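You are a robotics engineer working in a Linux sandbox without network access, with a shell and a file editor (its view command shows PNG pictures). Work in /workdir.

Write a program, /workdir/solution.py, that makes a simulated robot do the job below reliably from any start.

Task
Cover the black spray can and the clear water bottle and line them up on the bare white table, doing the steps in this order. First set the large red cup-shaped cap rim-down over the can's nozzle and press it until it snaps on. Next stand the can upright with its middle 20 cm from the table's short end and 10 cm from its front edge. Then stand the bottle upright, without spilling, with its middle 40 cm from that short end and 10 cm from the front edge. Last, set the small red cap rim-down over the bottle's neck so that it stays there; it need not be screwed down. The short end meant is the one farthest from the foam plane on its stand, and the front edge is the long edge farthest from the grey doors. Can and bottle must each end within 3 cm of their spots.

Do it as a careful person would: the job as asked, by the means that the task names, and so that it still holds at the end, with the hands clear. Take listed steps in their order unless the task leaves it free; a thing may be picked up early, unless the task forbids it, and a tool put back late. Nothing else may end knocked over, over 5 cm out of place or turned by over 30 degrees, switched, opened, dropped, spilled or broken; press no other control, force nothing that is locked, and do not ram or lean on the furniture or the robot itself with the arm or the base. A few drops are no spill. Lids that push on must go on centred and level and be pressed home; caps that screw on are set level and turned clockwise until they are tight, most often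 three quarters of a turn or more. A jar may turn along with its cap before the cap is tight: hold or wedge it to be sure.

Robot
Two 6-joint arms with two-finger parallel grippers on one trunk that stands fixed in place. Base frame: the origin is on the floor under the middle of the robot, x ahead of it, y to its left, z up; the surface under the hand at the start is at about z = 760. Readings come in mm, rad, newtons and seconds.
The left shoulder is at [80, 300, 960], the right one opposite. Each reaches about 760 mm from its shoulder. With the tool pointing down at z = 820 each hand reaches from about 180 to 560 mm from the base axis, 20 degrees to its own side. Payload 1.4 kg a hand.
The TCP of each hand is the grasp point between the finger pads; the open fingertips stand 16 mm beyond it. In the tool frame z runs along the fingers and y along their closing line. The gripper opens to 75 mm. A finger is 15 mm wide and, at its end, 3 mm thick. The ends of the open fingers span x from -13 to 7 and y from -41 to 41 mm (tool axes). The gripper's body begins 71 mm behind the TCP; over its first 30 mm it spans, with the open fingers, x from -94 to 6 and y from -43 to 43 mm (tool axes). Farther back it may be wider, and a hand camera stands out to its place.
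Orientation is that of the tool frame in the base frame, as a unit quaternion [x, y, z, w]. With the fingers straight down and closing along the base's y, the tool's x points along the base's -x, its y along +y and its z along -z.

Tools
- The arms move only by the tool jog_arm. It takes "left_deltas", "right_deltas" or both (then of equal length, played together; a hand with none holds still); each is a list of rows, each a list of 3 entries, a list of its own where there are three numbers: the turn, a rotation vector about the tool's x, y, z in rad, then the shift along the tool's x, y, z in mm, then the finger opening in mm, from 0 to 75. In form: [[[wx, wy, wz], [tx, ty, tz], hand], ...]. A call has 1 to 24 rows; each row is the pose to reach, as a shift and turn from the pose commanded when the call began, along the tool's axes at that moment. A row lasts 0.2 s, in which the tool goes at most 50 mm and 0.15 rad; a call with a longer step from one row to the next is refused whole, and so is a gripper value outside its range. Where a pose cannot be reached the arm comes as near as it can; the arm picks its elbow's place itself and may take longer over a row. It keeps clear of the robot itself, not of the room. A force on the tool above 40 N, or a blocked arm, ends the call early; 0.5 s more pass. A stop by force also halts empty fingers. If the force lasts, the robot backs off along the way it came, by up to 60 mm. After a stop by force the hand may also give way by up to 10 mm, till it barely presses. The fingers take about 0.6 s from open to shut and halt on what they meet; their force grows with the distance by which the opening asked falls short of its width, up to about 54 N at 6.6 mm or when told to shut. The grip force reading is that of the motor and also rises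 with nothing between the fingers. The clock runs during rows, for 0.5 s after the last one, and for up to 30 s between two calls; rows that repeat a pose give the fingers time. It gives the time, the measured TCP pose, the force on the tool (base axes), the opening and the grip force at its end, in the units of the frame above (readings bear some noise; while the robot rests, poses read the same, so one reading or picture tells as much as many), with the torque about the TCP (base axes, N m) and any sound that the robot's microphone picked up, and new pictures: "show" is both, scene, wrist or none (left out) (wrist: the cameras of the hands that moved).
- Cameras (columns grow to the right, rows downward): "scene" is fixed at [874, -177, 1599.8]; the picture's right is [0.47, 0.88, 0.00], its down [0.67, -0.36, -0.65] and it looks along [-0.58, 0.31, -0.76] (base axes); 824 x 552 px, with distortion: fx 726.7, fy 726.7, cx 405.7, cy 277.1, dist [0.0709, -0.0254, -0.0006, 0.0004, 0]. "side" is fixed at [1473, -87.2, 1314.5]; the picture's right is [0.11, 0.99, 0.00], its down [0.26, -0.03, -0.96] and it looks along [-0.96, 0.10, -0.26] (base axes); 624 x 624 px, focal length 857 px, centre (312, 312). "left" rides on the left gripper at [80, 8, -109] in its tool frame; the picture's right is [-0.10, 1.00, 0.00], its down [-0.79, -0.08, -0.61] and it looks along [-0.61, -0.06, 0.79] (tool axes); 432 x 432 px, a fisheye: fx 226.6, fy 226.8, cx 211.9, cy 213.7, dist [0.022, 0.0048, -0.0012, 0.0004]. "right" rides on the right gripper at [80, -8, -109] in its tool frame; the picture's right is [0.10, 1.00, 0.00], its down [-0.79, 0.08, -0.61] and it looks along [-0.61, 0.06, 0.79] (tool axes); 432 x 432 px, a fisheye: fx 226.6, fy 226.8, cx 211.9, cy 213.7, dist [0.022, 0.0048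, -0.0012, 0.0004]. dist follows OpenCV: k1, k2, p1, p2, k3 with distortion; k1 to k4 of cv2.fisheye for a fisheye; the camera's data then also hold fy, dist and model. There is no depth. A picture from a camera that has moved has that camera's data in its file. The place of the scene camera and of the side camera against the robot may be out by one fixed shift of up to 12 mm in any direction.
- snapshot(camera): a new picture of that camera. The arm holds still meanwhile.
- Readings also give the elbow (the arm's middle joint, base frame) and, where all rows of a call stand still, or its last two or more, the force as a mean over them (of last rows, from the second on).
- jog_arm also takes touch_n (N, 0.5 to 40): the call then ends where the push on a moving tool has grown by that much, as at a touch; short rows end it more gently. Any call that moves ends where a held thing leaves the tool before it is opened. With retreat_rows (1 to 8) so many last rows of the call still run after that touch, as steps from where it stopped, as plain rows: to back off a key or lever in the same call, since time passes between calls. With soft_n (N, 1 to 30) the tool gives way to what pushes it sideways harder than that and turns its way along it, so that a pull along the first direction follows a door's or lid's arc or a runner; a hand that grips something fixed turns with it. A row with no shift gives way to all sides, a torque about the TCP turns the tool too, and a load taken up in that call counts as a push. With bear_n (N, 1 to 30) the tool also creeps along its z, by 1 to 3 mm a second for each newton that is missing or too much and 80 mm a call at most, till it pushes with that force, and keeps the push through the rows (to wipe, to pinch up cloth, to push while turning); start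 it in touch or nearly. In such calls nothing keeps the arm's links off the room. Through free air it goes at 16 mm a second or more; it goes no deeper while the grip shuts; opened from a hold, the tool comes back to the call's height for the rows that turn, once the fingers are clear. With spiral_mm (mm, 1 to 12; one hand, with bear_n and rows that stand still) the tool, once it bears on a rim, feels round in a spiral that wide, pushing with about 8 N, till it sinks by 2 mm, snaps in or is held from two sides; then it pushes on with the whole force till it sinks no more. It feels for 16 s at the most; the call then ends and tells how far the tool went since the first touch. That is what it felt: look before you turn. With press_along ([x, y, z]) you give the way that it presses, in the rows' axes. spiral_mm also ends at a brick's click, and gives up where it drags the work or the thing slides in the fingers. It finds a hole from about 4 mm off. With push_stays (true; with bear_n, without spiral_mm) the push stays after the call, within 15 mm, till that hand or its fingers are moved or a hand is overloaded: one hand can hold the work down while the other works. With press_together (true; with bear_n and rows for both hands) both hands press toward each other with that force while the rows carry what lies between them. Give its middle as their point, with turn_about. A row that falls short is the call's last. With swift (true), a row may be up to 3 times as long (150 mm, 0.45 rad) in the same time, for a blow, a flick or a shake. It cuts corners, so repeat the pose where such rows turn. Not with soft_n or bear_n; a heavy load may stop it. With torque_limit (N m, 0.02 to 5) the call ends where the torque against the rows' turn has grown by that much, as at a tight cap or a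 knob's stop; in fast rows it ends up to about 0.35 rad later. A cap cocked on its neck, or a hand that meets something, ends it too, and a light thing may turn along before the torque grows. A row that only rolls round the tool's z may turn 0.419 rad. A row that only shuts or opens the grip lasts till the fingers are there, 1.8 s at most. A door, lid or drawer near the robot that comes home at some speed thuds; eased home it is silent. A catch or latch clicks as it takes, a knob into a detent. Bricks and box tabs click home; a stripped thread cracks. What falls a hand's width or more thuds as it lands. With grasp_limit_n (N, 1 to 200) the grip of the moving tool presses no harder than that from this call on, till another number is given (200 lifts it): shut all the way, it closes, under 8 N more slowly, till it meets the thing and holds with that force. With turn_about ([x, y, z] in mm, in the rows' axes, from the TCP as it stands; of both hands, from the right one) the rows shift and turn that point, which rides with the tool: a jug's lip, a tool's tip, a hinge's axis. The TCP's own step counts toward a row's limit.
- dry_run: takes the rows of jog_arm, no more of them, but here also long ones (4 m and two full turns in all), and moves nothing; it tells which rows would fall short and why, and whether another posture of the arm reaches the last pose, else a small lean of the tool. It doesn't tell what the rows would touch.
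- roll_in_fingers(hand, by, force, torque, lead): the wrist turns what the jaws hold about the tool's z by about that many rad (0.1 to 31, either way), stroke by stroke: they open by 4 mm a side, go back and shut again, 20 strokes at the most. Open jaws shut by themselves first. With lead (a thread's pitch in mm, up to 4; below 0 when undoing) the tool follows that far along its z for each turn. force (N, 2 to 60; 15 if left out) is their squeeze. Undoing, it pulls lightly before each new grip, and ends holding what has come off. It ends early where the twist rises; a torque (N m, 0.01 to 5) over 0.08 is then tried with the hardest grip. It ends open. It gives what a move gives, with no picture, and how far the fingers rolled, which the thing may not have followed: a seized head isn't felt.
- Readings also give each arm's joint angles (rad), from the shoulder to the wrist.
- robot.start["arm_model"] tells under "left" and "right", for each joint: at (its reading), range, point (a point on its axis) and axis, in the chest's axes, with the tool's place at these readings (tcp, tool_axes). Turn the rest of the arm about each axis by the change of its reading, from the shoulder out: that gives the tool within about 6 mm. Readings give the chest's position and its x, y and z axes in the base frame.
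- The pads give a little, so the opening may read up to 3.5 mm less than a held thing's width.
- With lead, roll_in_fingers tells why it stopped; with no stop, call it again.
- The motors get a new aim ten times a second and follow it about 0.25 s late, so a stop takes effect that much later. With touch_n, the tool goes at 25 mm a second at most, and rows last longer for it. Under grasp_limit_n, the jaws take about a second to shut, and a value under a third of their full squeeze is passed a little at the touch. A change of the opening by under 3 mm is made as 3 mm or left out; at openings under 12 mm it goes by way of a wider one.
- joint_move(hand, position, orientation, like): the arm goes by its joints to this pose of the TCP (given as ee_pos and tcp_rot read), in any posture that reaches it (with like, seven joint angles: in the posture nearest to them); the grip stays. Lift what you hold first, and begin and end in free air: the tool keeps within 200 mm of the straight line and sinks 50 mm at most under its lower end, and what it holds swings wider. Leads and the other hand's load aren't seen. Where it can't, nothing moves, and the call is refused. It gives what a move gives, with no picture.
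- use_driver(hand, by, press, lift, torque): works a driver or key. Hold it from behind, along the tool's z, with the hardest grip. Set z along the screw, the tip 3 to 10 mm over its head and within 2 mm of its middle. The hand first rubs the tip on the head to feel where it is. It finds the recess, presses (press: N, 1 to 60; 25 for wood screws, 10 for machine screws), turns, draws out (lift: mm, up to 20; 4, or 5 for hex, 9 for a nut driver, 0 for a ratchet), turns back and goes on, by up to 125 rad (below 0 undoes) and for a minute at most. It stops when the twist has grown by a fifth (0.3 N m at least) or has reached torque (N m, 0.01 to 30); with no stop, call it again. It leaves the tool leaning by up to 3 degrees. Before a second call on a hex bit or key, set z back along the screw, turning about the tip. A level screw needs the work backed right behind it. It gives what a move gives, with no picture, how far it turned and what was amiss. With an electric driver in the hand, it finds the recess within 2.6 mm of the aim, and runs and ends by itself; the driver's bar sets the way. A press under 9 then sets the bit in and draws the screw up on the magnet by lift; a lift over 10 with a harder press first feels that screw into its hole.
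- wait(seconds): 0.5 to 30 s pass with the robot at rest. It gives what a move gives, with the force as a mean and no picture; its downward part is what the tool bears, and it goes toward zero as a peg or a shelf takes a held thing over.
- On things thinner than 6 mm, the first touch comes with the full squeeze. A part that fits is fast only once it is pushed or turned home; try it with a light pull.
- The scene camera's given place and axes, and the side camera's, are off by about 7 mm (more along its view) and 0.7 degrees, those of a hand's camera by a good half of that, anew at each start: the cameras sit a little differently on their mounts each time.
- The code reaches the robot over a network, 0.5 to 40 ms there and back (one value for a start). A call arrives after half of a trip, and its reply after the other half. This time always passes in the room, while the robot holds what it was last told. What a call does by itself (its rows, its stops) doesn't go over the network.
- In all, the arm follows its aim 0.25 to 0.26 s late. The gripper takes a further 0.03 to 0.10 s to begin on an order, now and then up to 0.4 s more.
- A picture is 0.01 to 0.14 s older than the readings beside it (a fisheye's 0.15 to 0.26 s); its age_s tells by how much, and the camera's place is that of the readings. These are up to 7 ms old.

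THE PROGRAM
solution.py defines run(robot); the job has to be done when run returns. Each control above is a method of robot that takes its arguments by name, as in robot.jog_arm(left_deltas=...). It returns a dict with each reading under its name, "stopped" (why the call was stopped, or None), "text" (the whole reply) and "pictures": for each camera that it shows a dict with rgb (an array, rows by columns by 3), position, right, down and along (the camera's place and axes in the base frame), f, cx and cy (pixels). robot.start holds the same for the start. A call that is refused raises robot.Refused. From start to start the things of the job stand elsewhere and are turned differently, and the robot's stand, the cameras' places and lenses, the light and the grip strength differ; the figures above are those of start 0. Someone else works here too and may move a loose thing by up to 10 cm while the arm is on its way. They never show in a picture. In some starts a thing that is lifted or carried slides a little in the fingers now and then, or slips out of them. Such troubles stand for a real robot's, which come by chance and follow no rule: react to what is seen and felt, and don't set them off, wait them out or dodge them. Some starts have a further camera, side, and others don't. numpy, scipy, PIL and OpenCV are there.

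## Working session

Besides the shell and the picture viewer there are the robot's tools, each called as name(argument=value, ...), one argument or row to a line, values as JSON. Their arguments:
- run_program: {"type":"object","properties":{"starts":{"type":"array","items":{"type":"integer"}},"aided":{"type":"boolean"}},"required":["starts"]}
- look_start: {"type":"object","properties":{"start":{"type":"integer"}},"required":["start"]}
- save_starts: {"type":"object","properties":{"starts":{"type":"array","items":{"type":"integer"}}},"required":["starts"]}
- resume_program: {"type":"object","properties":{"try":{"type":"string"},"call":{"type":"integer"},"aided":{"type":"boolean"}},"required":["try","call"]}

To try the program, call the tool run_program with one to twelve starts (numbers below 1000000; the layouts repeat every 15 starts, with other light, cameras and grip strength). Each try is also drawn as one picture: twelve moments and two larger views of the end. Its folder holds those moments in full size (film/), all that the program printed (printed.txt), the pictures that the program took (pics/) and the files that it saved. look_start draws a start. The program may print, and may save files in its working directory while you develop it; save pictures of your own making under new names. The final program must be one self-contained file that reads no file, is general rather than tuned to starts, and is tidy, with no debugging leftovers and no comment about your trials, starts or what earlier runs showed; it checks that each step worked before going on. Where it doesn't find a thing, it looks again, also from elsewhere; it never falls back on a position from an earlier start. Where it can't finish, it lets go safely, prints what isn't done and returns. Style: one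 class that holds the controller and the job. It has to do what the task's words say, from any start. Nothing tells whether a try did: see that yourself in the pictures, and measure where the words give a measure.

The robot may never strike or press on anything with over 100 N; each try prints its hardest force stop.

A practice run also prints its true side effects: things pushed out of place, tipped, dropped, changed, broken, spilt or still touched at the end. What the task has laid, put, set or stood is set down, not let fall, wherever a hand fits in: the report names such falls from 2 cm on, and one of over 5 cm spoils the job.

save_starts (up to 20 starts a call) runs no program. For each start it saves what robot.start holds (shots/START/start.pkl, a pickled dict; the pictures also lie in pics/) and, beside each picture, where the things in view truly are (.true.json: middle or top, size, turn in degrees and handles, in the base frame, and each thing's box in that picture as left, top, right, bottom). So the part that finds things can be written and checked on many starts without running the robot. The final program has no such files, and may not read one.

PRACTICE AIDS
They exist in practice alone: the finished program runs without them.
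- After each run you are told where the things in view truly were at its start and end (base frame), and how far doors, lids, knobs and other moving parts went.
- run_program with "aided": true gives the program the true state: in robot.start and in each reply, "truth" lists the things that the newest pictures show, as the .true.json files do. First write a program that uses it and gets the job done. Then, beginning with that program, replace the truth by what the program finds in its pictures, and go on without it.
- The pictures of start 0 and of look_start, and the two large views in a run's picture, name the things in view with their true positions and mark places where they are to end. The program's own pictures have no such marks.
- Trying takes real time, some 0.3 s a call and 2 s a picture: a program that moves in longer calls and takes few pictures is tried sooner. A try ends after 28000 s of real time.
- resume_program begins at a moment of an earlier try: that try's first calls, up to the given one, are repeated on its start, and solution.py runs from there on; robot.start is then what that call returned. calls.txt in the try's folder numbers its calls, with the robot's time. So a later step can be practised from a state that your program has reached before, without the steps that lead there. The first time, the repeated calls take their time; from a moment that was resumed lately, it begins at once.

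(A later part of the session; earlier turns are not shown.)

```bash
cd /workdir && ls && wc -l src/* && cat src/a_head.py src/b_geom.py
```

```text
__pycache__
af.py
af3.py
af4.py
af5.py
armfit.py
armfit2.py
base.py
build.sh
cal.py
carve.py
ed.py
exp.py
exp_cal.py
final.py
fing.py
fing2.py
geo.py
kin.py
lg.sh
pics
plot.py
rp.py
runs
shapefit.py
sheet.py
shots
solution.py
src
start0
t1.py
t2.py
t3.py
t4.py
t5.py
t6.py
t7.py
t_plan.py
t_start.py
v
vis.py
   96 src/a_head.py
  177 src/b_geom.py
  153 src/c_vision.py
  331 src/d_estimate.py
  287 src/e_motion.py
  345 src/f_job.py
   65 src/z_dev.py
 1454 total
"""Cap the spray can and the water bottle and line them up on the table.

The outlines of the things, of the table's edges and of the fingers are fitted in
the pictures. One Kalman filter turns these fits into the places of the things and
into the errors of the cameras and of the arms. The arms are soft, so every load
that they carry or press with is fed forward as an offset of the commanded pose.
Units are mm, rad and N, in the robot's base frame.
"""
from itertools import product
from types import SimpleNamespace as Bag

import cv2
import numpy as np
from scipy.sparse.csgraph import dijkstra
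from scipy.spatial import ConvexHull
from scipy.spatial.transform import Rotation

DEG = np.pi / 180
UP = np.array([0.0, 0.0, 1.0])
TOOL_DOWN = np.diag([-1.0, 1.0, -1.0])
HANDS = ("left", "right")
TABLE_Z = 760.0

# The job: (from the front edge, from the short end), and where the caps' rims come to sit.
SPOTS = {"can": (100, 200), "bottle": (100, 400)}
BIG_CAP_SEAT = 147.0
SMALL_CAP_SEAT = 228.0
CAN_TOP = 179.0
BOTTLE_TOP = 243.0
PRESS = 17.0  # the force that the arm must be able to put on the big cap
LIFT = 14.0  # how high things are carried
APPROACH = 70.0  # the length of the straight way into a grip
WORK_AREA = (150.0, -860.0)  # in y, from the short end: the wall lies beyond the one, other things beyond the other

# The arms.
STIFFNESS = np.array([80.0, 80.0, 80.0, 10.0, 10.0, 10.0])  # N m / rad
FRICTION_LAG = np.array([3.0, 7.0, 5.0, 5.0, 4.0, 4.0]) / 1000  # rad
MAX_OFFSET = 97.0  # the arm counts as blocked when it trails its command by much more
BEAM_FRONT, BEAM_TOP, MAST_RADIUS = 175.0, 865.0, 35.0  # the trunk
ROW_TIME = 0.2
RED_BLUR = 0.45  # px by which blur eats into a red outline
HAND_WANDER = np.array([0.8, 0.8, 0.8, 0.002, 0.002, 0.003])  # what the model of the arm's errors misses

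# Spheres (x, y, z, radius) that cover the hand, in tool axes. A finger's y counts from its pad.
FINGER_SPHERES = np.array([(-2, -2, 7, 10), (-8, -4, -10, 16), (-28, 2, -18, 12), (-6, 7, -32, 15), (-32, 7, -34, 15),
                           (-58, 6, -38, 14), (-8, 12, -55, 18), (-40, 12, -55, 18), (-68, 8, -54, 16),
                           (-86, 6, -58, 13)], float)
HAND_SPHERES = np.array([(-20, 20, -85, 28), (-20, -20, -85, 28), (-68, 20, -85, 28), (-68, -20, -85, 28),
                         (-44, 0, -130, 34), (-45, 0, -175, 42), (-100, 0, -185, 46), (30, 0, -135, 24),
                         (84, 0, -120, 33)], float)
FINGER_COUNT = 2 * len(FINGER_SPHERES)
# The corners of a finger, and the straight pieces of its outline as its hand's camera sees it.
FINGER_CORNERS = np.array([(8, 0, 17), (-9, 0, 17), (8, 4, 17), (-9, 4, 17), (8, 0, -62), (-66, 0, -62),
                           (8, 29, -55), (-60, 22, -62)], float)
FINGER_LINES = np.array([[(-9.5, -0.9, 10), (-38.3, 0.2, -26)], [(7.7, 2.4, 11), (7.6, 5.6, -7)],
                         [(7.1, 9.9, -18), (6.7, 21.1, -44)]])

# The things. Heights count from their feet.
#   outline: (kind, colour, radius, height, rounding); a "side" has two heights instead
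#   mark:    (colour, radius, height) of a patch to look for
#   body:    (radius, top) of the cylinders that cover it
#   grip:    (depth beyond the TCP, height) of the point on its axis at which it is held
THINGS = {
    "big cap": Bag(
        outline=[("top", "red", 32.1, 51.5, 4.5), ("bottom", "red", 32.1, 0, 0.5), ("side", "red", 32.1, 2, 46)],
        mark=("red", 20, 25), body=[(33, 51)], grip=(3, 34), widths=(57, 68), opening=75, squeeze=20,
        weight=0.1, pitches=(15, 25, 50)),
    "small cap": Bag(
        outline=[("top", "red", 17, 22.4, 1.4), ("bottom", "red", 17, 0, 0.5), ("side", "red", 17, 1, 20)],
        mark=("red", 8, 11), body=[(17.5, 22)], grip=(8, 14.5), widths=(29, 37), opening=56, squeeze=15,
        weight=0.0, pitches=(15, 30, 45)),
    "can": Bag(
        outline=[("upper", "red", 31.9, 144.8, 0), ("side", "red", 31.9, 133, 143),
                 ("lower", "dark", 32.1, 4.1, 0), ("side", "dark", 32.1, 5, 14)],
        mark=("red", 31, 138), body=[(33, 155), (18, CAN_TOP)], grip=(0, 130), widths=(60, 69), opening=75,
        squeeze=30, weight=3.0, pitches=(30, 45, 75)),
    "bottle": Bag(
        outline=[("upper", "red", 17.4, 223.1, 0.5), ("lower", "red", 17.4, 218.3, 0.5),
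                 ("side", "red", 17.4, 219.3, 222.3), ("upper", "teal", 37.9, 139.2, 0),
                 ("side", "teal", 37.9, 128, 137), ("lower", "dark", 38.2, 22.6, 0), ("side", "dark", 38.2, 24, 31)],
        mark=("teal", 38, 133), body=[(38.5, 170), (31, 190), (18, BOTTLE_TOP)], grip=(0, 235), widths=(24, 36),
        opening=56, squeeze=200, weight=7.0, pitches=(40, 55, 80)),
}
CAPPED_CAN = Bag(
    outline=[("top", "red", 32.1, BIG_CAP_SEAT + 51.5, 4.5), ("side", "red", 32.1, 150, 193)]
    + THINGS["can"].outline[1:],
    mark=("red", 20, 170), body=[(33, BIG_CAP_SEAT + 51)], grip=(3, BIG_CAP_SEAT + 28), widths=(57, 68), opening=75,
    squeeze=30, weight=3.1, pitches=(20, 35, 70))

# The robot stands at the table's front edge, with the short end meant to its left. For each edge: the
# stretch in which a point of it is looked for, its outward direction, and how much of it is used.
EDGES = {
    "front edge": Bag(between=((120, -80), (450, -80)), outward=180 * DEG, half_length=310),
    "short end": Bag(between=((670, 220), (670, 520)), outward=90 * DEG, half_length=230),
}
EDGE_ROUNDING = 10.0


# ---------------------------------------------------------------------------------------- geometry

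def other_hand(hand):
    return HANDS[1 - HANDS.index(hand)]


def length(v):
    return np.linalg.norm(v, axis=-1)


def unit(v):
    return v / (length(v)[..., None] + 1e-12)


def rotation(vector):
    return cv2.Rodrigues(np.asarray(vector, float))[0]


def rotation_vector(matrix):
    return Rotation.from_matrix(matrix).as_rotvec()


def spin(axis, angle):
    """Rotation matrices about the x, y or z axis (0, 1, 2)."""
    i, j = (axis + 1) % 3, (axis + 2) % 3
    matrix = np.zeros(np.shape(angle) + (3, 3))
    matrix[..., axis, axis] = 1
    matrix[..., i, i] = matrix[..., j, j] = np.cos(angle)
    matrix[..., j, i] = np.sin(angle)
    matrix[..., i, j] = -np.sin(angle)
    return matrix


def tool_axes(pose):
    """A pose is (x, y, z, heading, bank, pitch); at pitch 0 the fingers point straight down."""
    return spin(2, pose[..., 3]) @ spin(0, pose[..., 4]) @ spin(1, -pose[..., 5]) @ TOOL_DOWN


def as_pose(position, axes):
    heading, bank, pitch = Rotation.from_matrix(axes @ TOOL_DOWN).as_euler("ZXY")
    return np.r_[position, heading, bank, -pitch]


def backed_off(pose, distance):
    """The pose drawn back along the fingers."""
    moved = np.array(pose, float)
    moved[..., :3] -= distance * tool_axes(moved)[..., 2]
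    return moved


def raised(pose, height):
    return pose + np.array([0, 0, height, 0, 0, 0])


def pose_distance(a, b):
    return np.maximum(length((a - b)[..., :3]), 300 * length((a - b)[..., 3:]))


def pose_sigma(mm, degrees):
    return np.r_[np.broadcast_to(mm, 3), np.full(3, degrees * DEG)]


def shifted_jacobian(jacobian, lever):
    """The Jacobian (shift, turn) of a frame that rides at this lever on another."""
    return np.vstack([jacobian[:3] + np.cross(jacobian[3:].T, lever).T, jacobian[3:]])


def arm_geometry(model, chest):
    joints = [0, 1, 3, 4, 5, 6]
    at, limits, points, axes = (np.array(model[key], float)[joints] for key in ("at", "range", "point", "axis"))
    cross = points[5] + axes[5] * ((points[4] - points[5]) @ axes[5])
    links = np.diff([*points[1:4], cross], axis=0)
    return Bag(base=np.r_[points[0, :2], points[1, 2]] + chest, shoulder=length((points[1] - points[0])[:2]),
               lengths=length(links), bend=at[1] + at[2] - np.arctan2(length(links[1, :2]), links[1, 2]),
               tool=np.array(model["tool_axes"]) @ (model["tcp"] - cross), limits=limits)


def forward(arm, q):
    """The TCP's position and axes, and a point and the axis of each joint."""
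    turn = spin(2, -q[..., 0])
    out, side = turn[..., 0], turn[..., 1]
    lean = np.cumsum(q[..., 1:4], -1) - [0, arm.bend, 0]
    links = arm.lengths[:, None] * (np.sin(lean)[..., None] * out[..., None, :] + np.cos(lean)[..., None] * UP)
    none = np.zeros_like(out)[..., None, :]
    points = arm.base + np.cumsum(np.concatenate([none, arm.shoulder * out[..., None, :], links, none], -2), -2)
    wrist = turn @ spin(1, lean[..., 2] - np.pi)
    axes = wrist @ spin(0, q[..., 4] - np.pi / 2) @ spin(2, q[..., 5]) @ TOOL_DOWN
    joint_axes = np.stack([-turn[..., 2], side, side, side, wrist[..., 0], -axes[..., 2]], -2)
    return points[..., 5, :] + axes @ arm.tool, axes, points, joint_axes


def inverse(arm, position, axes):
    """Joint angles with the elbow up. Beyond its reach the arm comes out straight."""
    cross = position - axes @ arm.tool - arm.base
    azimuth = np.arctan2(cross[..., 1], cross[..., 0])
    m = spin(2, -azimuth) @ axes @ TOOL_DOWN
    lean = np.arctan2(m[..., 0, 2], m[..., 2, 2]) + np.pi
    upper, fore, wrist = arm.lengths
    out = length(cross[..., :2]) - arm.shoulder - wrist * np.sin(lean)
    up = cross[..., 2] - wrist * np.cos(lean)
    elbow = np.arccos(np.clip((out ** 2 + up ** 2 - upper ** 2 - fore ** 2) / (2 * upper * fore), -1, 1))
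    shoulder = np.arctan2(out, up) - np.arctan2(fore * np.sin(elbow), upper + fore * np.cos(elbow))
    return np.stack([-azimuth, shoulder, elbow + arm.bend, lean - shoulder - elbow - arm.bend,
                     np.arccos(np.clip(m[..., 1, 2], -1, 1)), np.arctan2(m[..., 1, 0], m[..., 1, 1])], -1)


def joint_room(arm, q):
    """How far the nearest joint is from its limit; a straight elbow counts as one."""
    room = np.minimum(q - arm.limits[:, 0], arm.limits[:, 1] - q).min(-1)
    return np.minimum(room, (q[..., 2] - arm.bend - 0.1) / 4)


def levers(arm, q):
    """The torque at each joint (N m) for one newton upward at the TCP."""
    position, _, points, joint_axes = forward(arm, q)
    return np.cross(joint_axes, position[..., None, :] - points)[..., 2] / 1000


def weight_torques(arm, q, load):
    """The torque at each joint from the arm's own weight and from its load."""
    position, axes, points, joint_axes = forward(arm, q)
    weights = [(13.7, points[..., 1:3, :].mean(-2), 2), (9.8, points[..., 2:4, :].mean(-2), 3),
               (8.3, points[..., 4, :], 4), (6.4, position + axes @ [-30, 0, -100], 6),
               (np.asarray(load)[..., None], position, 6)]
    return -sum(weight * np.cross(joint_axes, place[..., None, :] - points)[..., 2] * (np.arange(6) < borne_by)
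                for weight, place, borne_by in weights) / 1000


def compliance(arm, q):
    """How far the TCP gives way (mm) for each newton of vertical force."""
    return length(forward(arm, q + levers(arm, q) / STIFFNESS)[0] - forward(arm, q)[0])


def arm_spheres(arm, q, opening):
    """Centres and radii of spheres round the fingers, the hand and the links, in this order."""
    position, axes, points, _ = forward(arm, q)
    finger = FINGER_SPHERES + [0, opening / 2, 0, 0]
    hand = np.vstack([finger, finger * [1, -1, 1, 1], HAND_SPHERES])
    centres = position[..., None, :] + hand[:, :3] @ np.swapaxes(axes, -1, -2)
    fore, upper = np.linspace(0, 1, 5)[:, None], np.linspace(0, 1, 5)[:-1, None]
    links = [points[..., 3:4, :] * (1 - fore) + points[..., 2:3, :] * fore,
             points[..., 1:2, :] * (1 - upper) + points[..., 2:3, :] * upper]
    return np.concatenate([centres, *links], -2), np.r_[hand[:, 3], np.full(9, 45.0)]


def hand_solids(opening):
    """The fingers and the gripper's body as convex solids (rows of plane equations), in tool axes."""
    finger = FINGER_CORNERS + [0, opening / 2, 0]
    body = np.array(list(product((-94, 2), (-60, 60), (-110, -56))), float)
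    return [ConvexHull(corners).equations for corners in (finger, finger * [1, -1, 1], body)]


def behind_solid(eye, points, planes, margin):
    start = planes[:, :3] @ eye + planes[:, 3] - margin
    slope = (points - eye) @ planes[:, :3].T
    crossing = -start / np.where(np.abs(slope) < 1e-9, 1e-9, slope)
    enters = np.where(slope < 0, crossing, 0).max(1)
    return enters < np.where(slope >= 0, crossing, 1).min(1).clip(max=1)


def behind_spheres(eye, points, centres, radii):
    rays = points - eye
    along = np.clip((centres - eye) @ rays.T / (rays ** 2).sum(1), 0, 1)
    return (length(eye + along[..., None] * rays - centres[:, None]) < radii[:, None]).any(0)


def behind_cylinder(eye, points, foot, radius, top):
    rays = points - eye
    run = length(rays[:, :2]) + 1e-9
    nearest = rays[:, :2] @ (foot - eye)[:2] / run ** 2
    miss = length(eye[:2] + nearest[:, None] * rays[:, :2] - foot[:2])
    half = np.sqrt(np.maximum(radius ** 2 - miss ** 2, 0)) / run
    ends = np.clip([nearest - half, nearest + half], 0, 1)
    heights = eye[2] + ends * rays[:, 2] - foot[2]
    return (ends[1] > ends[0]) & (heights.min(0) < top) & (heights.max(0) > 0)
```

```bash
cd /workdir && cat src/e_motion.py
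```

```text
    # ------------------------------------------------------------------------------------- moving

    def joints_for(self, hand, poses, load):
        """The joint readings at which the hand truly has these poses."""
        arm = self.arms[hand]
        base, base_axes, _ = self.frame(hand + " base")
        shift, turn = self.placement(hand)
        axes = tool_axes(poses) @ turn.T
        q = inverse(arm, (poses[..., :3] - axes @ shift - base) @ base_axes + arm.home, base_axes.T @ axes)
        return q - self.joint_errors(arm, q, load)

    def bearable(self, arm, q, load):
        """The load, cut down to what can be fed forward in this posture."""
        per_newton = compliance(arm, q)
        return np.clip(load, -MAX_OFFSET / per_newton, (MAX_OFFSET - LIFT - 4) / per_newton)

    def take_readings(self, reply):
        for hand, arm in self.arms.items():
            before = as_pose(*arm.read)
            self.read_arm(hand, reply)
            self.let_wander(hand, pose_distance(as_pose(*arm.read), before))

    def take_charge(self, hand):
        """Command the pose that the hand has, so that the commanded pose is known."""
        arm = self.arms[hand]
        arm.command, arm.aim, arm.trim, arm.load = arm.read, arm.q, np.zeros(6), 0.0
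        arm.pose = as_pose(*self.frame(hand)[:2])
        self.take_readings(self.robot.joint_move(hand=hand, position=arm.read[0].tolist(),
                                                 orientation=Rotation.from_matrix(arm.read[1]).as_quat().tolist()))

    def send(self, hand, commands, **options):
        """Play these joint commands, one a row, and let the arm come to rest. Returns what was heard."""
        arm, heard = self.arms[hand], ""
        positions, axes, _, _ = forward(arm, np.vstack([commands, commands[-1], commands[-1]]))
        for first in range(0, len(positions), 24):
            origin, origin_axes = arm.command
            part = list(zip(positions[first:first + 24], axes[first:first + 24]))
            rows = [[rotation_vector(origin_axes.T @ turn).tolist(), ((place - origin) @ origin_axes).tolist(), arm.opening]
                    for place, turn in part]
            try:
                reply = self.robot.jog_arm(**{hand + "_deltas": rows}, **options)
                arm.command, heard, trouble = part[-1], heard + str(reply.get("heard") or ""), reply["stopped"]
                self.take_readings(reply)
            except self.robot.Refused as refusal:
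                trouble = refusal
            if trouble:
                self.take_charge(hand)
                raise RuntimeError(f"{hand} arm: {trouble}")
        return heard

    def glide(self, hand, pose, load=None, speed=180):
        """Go straight to a pose, easing in and out, while the load changes to this one."""
        arm = self.arms[hand]
        load = arm.load if load is None else load
        start = self.joints_for(hand, arm.pose, arm.load)
        span = max(pose_distance(pose, arm.pose) + 400 * np.abs(arm.aim - start).max(),
                   abs(load - arm.load) * compliance(arm, start))
        share = np.linspace(0, 1, int(1.5 * span / speed / ROW_TIME) + 2)[1:]
        share = share ** 2 * (3 - 2 * share)
        loads = arm.load + share * (load - arm.load)
        aims = self.joints_for(hand, arm.pose + share[:, None] * (pose - arm.pose), loads)
        aims += (1 - share[:, None]) * (arm.aim - start)
        if joint_room(arm, aims).min() < min(0, joint_room(arm, arm.aim)):
            raise RuntimeError(f"the {hand} arm cannot reach")
        trims = []
        for step in np.diff(aims, axis=0, prepend=[arm.aim]):
            # Friction holds each joint back, so its command leads it in the way that it goes.
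            arm.trim = arm.trim + (np.sign(step) * FRICTION_LAG - arm.trim) * (1 - np.exp(-np.abs(step) / 0.03))
            trims.append(arm.trim)
        loads = self.bearable(arm, aims, loads)
        arm.pose, arm.aim, arm.load = pose, aims[-1], float(loads[-1])
        return self.send(hand, aims + trims + loads[:, None] * levers(arm, aims) / STIFFNESS)

    def set_fingers(self, hand, opening, **options):
        arm = self.arms[hand]
        arm.opening = opening
        self.send(hand, (arm.aim + arm.trim + arm.load * levers(arm, arm.aim) / STIFFNESS)[None], **options)

    def felt_load(self, hand):
        """The downward force on the hand, going by how far the joints trail their commands."""
        arm = self.arms[hand]
        torques, per_newton = STIFFNESS * (arm.aim - arm.q), levers(arm, arm.q)
        weights = per_newton / (STIFFNESS * FRICTION_LAG) ** 2
        return arm.load + (weights @ torques) / (weights @ per_newton)

    def settle(self, hand, pose, tolerance, speed=120, weigh=False):
        """Go to a pose and correct until the hand is there. Returns how far off it stays."""
        arm = self.arms[hand]
        self.glide(hand, pose, speed=speed)
        for _ in range(7):
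            miss = length(self.foot(hand) - pose[:3])
            if miss < tolerance or length(arm.command[0] - arm.read[0]) + miss > MAX_OFFSET - 4:
                break
            load = self.felt_load(hand) if weigh else arm.load
            left_over = arm.aim - arm.q - (load - arm.load) * levers(arm, arm.q) / STIFFNESS
            arm.trim = np.clip(arm.trim + 0.7 * left_over, -4 * FRICTION_LAG, 4 * FRICTION_LAG)
            self.glide(hand, pose, load, speed)
        return length(self.foot(hand) - pose[:3])

    # ----------------------------------------------------------------------------------- planning

    def corner(self):
        """The table's corner, and the ways from it along the short end and along the front edge."""
        (front, front_axes, _), (end, end_axes, _) = (self.frame(name) for name in EDGES)
        inward = -np.array([front_axes[:2, 0], end_axes[:2, 0]])
        return np.linalg.solve(inward, [inward[0] @ front[:2], inward[1] @ end[:2]]), np.linalg.inv(inward).T

    def on_table(self, from_front, from_end):
        corner, ways = self.corner()
        return np.r_[corner + from_front * ways[0] + from_end * ways[1], TABLE_Z]

    def gaps(self, hand, poses, opening, layout, held=None, touching=()):
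        """The room (mm) round the arm at each pose. Fingers and a held thing may meet what is `touching`."""
        arm, axes = self.arms[hand], tool_axes(poses)
        centres, radii = arm_spheres(arm, inverse(arm, poses[..., :3], axes), opening)
        x, y, z = np.moveaxis(centres, -1, 0)
        in_hand = slice(0, FINGER_COUNT + len(HAND_SPHERES))
        end = self.foot("short end")[1]
        gaps = [(z - radii - TABLE_Z)[..., FINGER_COUNT:] * 2, end + WORK_AREA[0] - y - radii,
                np.maximum(y - end - WORK_AREA[1], z - TABLE_Z - 160) - radii,
                (np.maximum(x - BEAM_FRONT, z - BEAM_TOP) - radii)[..., in_hand], np.hypot(x, y) - MAST_RADIUS - radii,
                length(centres[..., in_hand.stop - 1, None, :] - centres[..., -4:, :]) - 80]
        for name, foot in layout.items():
            for radius, top in self.things[name].body:
                aside, above = np.hypot(x - foot[0], y - foot[1]) - radius, z - foot[2] - top
                gap = np.hypot(aside.clip(0), above.clip(0)) + np.maximum(aside, above).clip(max=0) - radii
                gaps.append(gap[..., FINGER_COUNT if name in touching else 0:])
                if held and name not in touching:
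                    depth, height = self.things[held].grip
                    low = poses[..., :3] + depth * axes[..., 2] - height * UP
                    aside = length((low - foot)[..., :2]) - radius - self.things[held].body[0][0]
                    gaps.append(np.maximum(aside, low[..., 2] - foot[2] - top)[..., None])
        other = self.arms[other_hand(hand)]
        others, other_radii = arm_spheres(other, inverse(other, other.pose[:3], tool_axes(other.pose)), other.width)
        gaps.append((length(centres[..., None, :] - others[::2]) - other_radii[::2] - 15).min(-1) - radii)
        return np.concatenate(gaps, -1).min(-1)

    def reaches(self, hand, poses, load, room=0.05):
        arm = self.arms[hand]
        q = self.joints_for(hand, poses, load)
        loaded = q + self.bearable(arm, q, load)[..., None] * levers(arm, q) / STIFFNESS
        return np.minimum(joint_room(arm, q), joint_room(arm, loaded) + room / 2) > room

    def bearing(self, hand, position):
        offset = position - self.arms[hand].base
        return np.arctan2(offset[..., 1], offset[..., 0])

    def route(self, hand, start, goal, opening, layout, held=None, level=False):
        """Poses that lead to the goal with room to spare, or None. A level route keeps its height."""
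        vias = []
        if level:
            moves = list(product(range(-160, 161, 80), range(-160, 161, 80), [0]))
        else:
            moves = list(product((0, -80, -160), [0], (60, 130, 200, 270, 330)))
        for share, move in product((0, 0.5, 1), moves):
            via = start + share * (goal - start)
            via[:3] += move
            via[3] += self.bearing(hand, via[:3]) - np.dot([1 - share, share], self.bearing(hand, np.array([start, goal])[:, :3]))
            vias.append(via)
        nodes = np.array([start, goal, *[via for via in vias if via[2] < TABLE_Z + 400]])
        load = self.things[held].weight if held else 0.0
        room = self.gaps(hand, nodes, opening, layout, held)
        usable = (room > 12) & self.reaches(hand, nodes, load) | (np.arange(len(nodes)) < 2)
        nodes, least = nodes[usable], np.minimum(room[usable] - 2, 10)
        cost = 1.3 * pose_distance(nodes[:, None], nodes) + 60
        checked = set()
        while True:
            total, previous = dijkstra(cost, indices=0, return_predecessors=True)
            if total[1] > 1e5:
                return None
            path = [1]
            while path[0] != 0:
                path.insert(0, previous[path[0]])
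            legs = [leg for leg in zip(path, path[1:]) if leg not in checked]
            if not legs:
                return nodes[path[1:]]
            for i, j in legs:
                span = pose_distance(nodes[i], nodes[j])
                line = np.linspace(nodes[i], nodes[j], int(span / 14) + 3)
                room = self.gaps(hand, line, opening, layout, held)
                passable = room.min() > min(least[i], least[j]) and self.reaches(hand, line[1:], load, 0.015).all()
                cost[i, j] = cost[j, i] = span * np.mean(1.3 + (45 / room.clip(6)) ** 2) + 60 if passable else 1e6
                checked |= {(i, j), (j, i)}

    def travel(self, hand, goal, opening=None):
        arm = self.arms[hand]
        arm.opening = arm.opening if opening is None else opening
        route = self.route(hand, arm.pose, goal, arm.width if arm.held else max(arm.width, arm.opening), self.layout(), arm.held)
        if route is None:
            raise RuntimeError(f"no free way for the {hand} hand")
        for pose in route:
            self.glide(hand, pose, speed=130 if arm.held else 190)
            self.check_grip(hand)

    def rest_pose(self, hand, pitch=35, inward=12):
        turn = -inward * DEG if hand == "left" else inward * DEG
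        place = self.arms[hand].base[:2] + 250 * np.array([np.cos(turn), np.sin(turn)])
        return np.r_[place, TABLE_Z + 330, turn, 0, pitch * DEG]

    def park(self, hand):
        if pose_distance(self.arms[hand].pose, self.rest_pose(hand)) > 1:
            self.travel(hand, self.rest_pose(hand))

    def rate_holds(self, hand, name, foot, layout, load, rise, support=None):
        """Poses, by pitch and heading, that hold a thing standing at this place, and what each one costs."""
        thing = self.things[name]
        lowest, best, highest = thing.pitches
        pitch, swing = np.meshgrid(np.arange(lowest, highest + 1, 5), np.arange(-60, 61, 15), indexing="ij")
        poses = np.zeros(pitch.shape + (6,))
        poses[..., :3], poses[..., 3], poses[..., 5] = foot + thing.grip[1] * UP, self.bearing(hand, foot) + swing * DEG, pitch * DEG
        poses = backed_off(poses, thing.grip[0])
        way_in = np.array([backed_off(poses, distance) for distance in (0, APPROACH / 2, APPROACH)])
        way_up = np.array([poses, raised(poses, rise)])
        others = {other: place for other, place in layout.items() if other != name}
        room = np.minimum(self.gaps(hand, way_in, thing.opening, {**others, name: foot}, None, (name, support)).min(0),
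                          self.gaps(hand, way_up, thing.widths[1], others, name, (support,)).min(0) + 4)
        arm = self.arms[hand]
        q = self.joints_for(hand, poses, load)
        strain = abs(load) * compliance(arm, q) / MAX_OFFSET
        usable = ((room > 8) & (strain < (1 if load < 0 else 1.3)) & self.reaches(hand, way_in, 0.0).all(0)
                  & self.reaches(hand, poses, load) & self.reaches(hand, way_up[1], thing.weight))
        cost = ((20 / room.clip(5)) ** 2 + (swing / 40) ** 2 + ((pitch - best) / 25) ** 2 + 2 * strain ** 2
                + (0.1 / joint_room(arm, q).clip(0.02)) ** 2)
        return poses, np.where(usable, cost, np.inf)

    def plan(self, name, layout, goal, load, rise, support=None):
        """The hand and the poses with which to take a thing and to put it at the goal, or None."""
        thing, options = self.things[name], []
        for hand in HANDS:
            picks, pick_costs = self.rate_holds(hand, name, layout[name], layout, thing.weight, LIFT)
            puts, put_costs = self.rate_holds(hand, name, goal, layout, load, rise, support)
            for row, (i, j) in enumerate(zip(pick_costs.argmin(1), put_costs.argmin(1))):
                options.append(Bag(name=name, hand=hand, pick=picks[row, i], put=puts[row, j], start=layout[name], goal=goal,
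                                   cost=pick_costs[row, i] + put_costs[row, j]))
        others = {other: place for other, place in layout.items() if other != name}
        for option in sorted(options, key=lambda option: option.cost)[:5]:
            if np.isfinite(option.cost) and (support or self.route(option.hand, raised(option.pick, LIFT), raised(option.put, LIFT),
                                                                   thing.widths[1], others, name, name in SPOTS) is not None):
                return option
        return None

    def plan_move(self, name, layout, goal):
        return self.plan(name, layout, goal, self.things[name].weight, LIFT)

    def plan_big_cap(self, layout):
        return self.plan("big cap", layout, layout["can"] + BIG_CAP_SEAT * UP, -PRESS, CAN_TOP - BIG_CAP_SEAT + 25, "can")

    def plan_can(self, layout):
        return self.plan_move("can", layout, self.on_table(*SPOTS["can"]))

    def plan_bottle(self, layout):
        """The bottle on its spot must leave room to take the small cap."""
        goal = self.on_table(*SPOTS["bottle"])
        then = Bag(cost=0) if self.bottle_is_capped() else self.plan_small_cap({**layout, "bottle": goal})
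        plan = then and self.plan_move("bottle", layout, goal)
        if plan:
            plan.cost += then.cost
        return plan

    def plan_small_cap(self, layout):
        return self.plan("small cap", layout, layout["bottle"] + SMALL_CAP_SEAT * UP, -2.0, BOTTLE_TOP - SMALL_CAP_SEAT + 25, "bottle")

    def clutter(self, foot):
        """The sharpest step in brightness that the latest pictures show on the table round a place."""
        points = foot + np.array(list(product(range(-48, 49, 4), range(-48, 49, 4), [0])))
        steps = [0.0]
        for view in self.views:
            pixels, visible = project(view, points)
            if visible.all() and self.in_sight(view, None, foot, points).all():
                patch = sample(view.layers["light"], pixels.reshape(25, 25, 2))
                steps.append(np.abs(patch - cv2.GaussianBlur(patch, (0, 0), 2)).max() / view.white)
        return max(steps)

    def spare_places(self, name):
        """Bare places on the table that are none of the job's spots, the nearest and roomiest first."""
        layout, spots = self.layout(), [self.on_table(*spot) for spot in SPOTS.values()]
        places = [self.on_table(a, b) for a, b in product(range(70, 400, 45), range(80, 760, 45))]

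        def cost(place):
            room = min(length((place - foot)[:2]) for other, foot in layout.items() if other != name)
            reach = min(length((place - arm.base)[:2]) for arm in self.arms.values())
            return (0.3 * length((place - self.foot(name))[:2]) - min(room, 170) + abs(reach - 390)
                    + 2000 * max(self.clutter(place) - 0.04, 0))

        return sorted((place for place in places if self.is_vacant(name, place, 30) and place[0] > BEAM_FRONT + 70
                       and min(length(place - spot) for spot in spots) > 85), key=cost)
```

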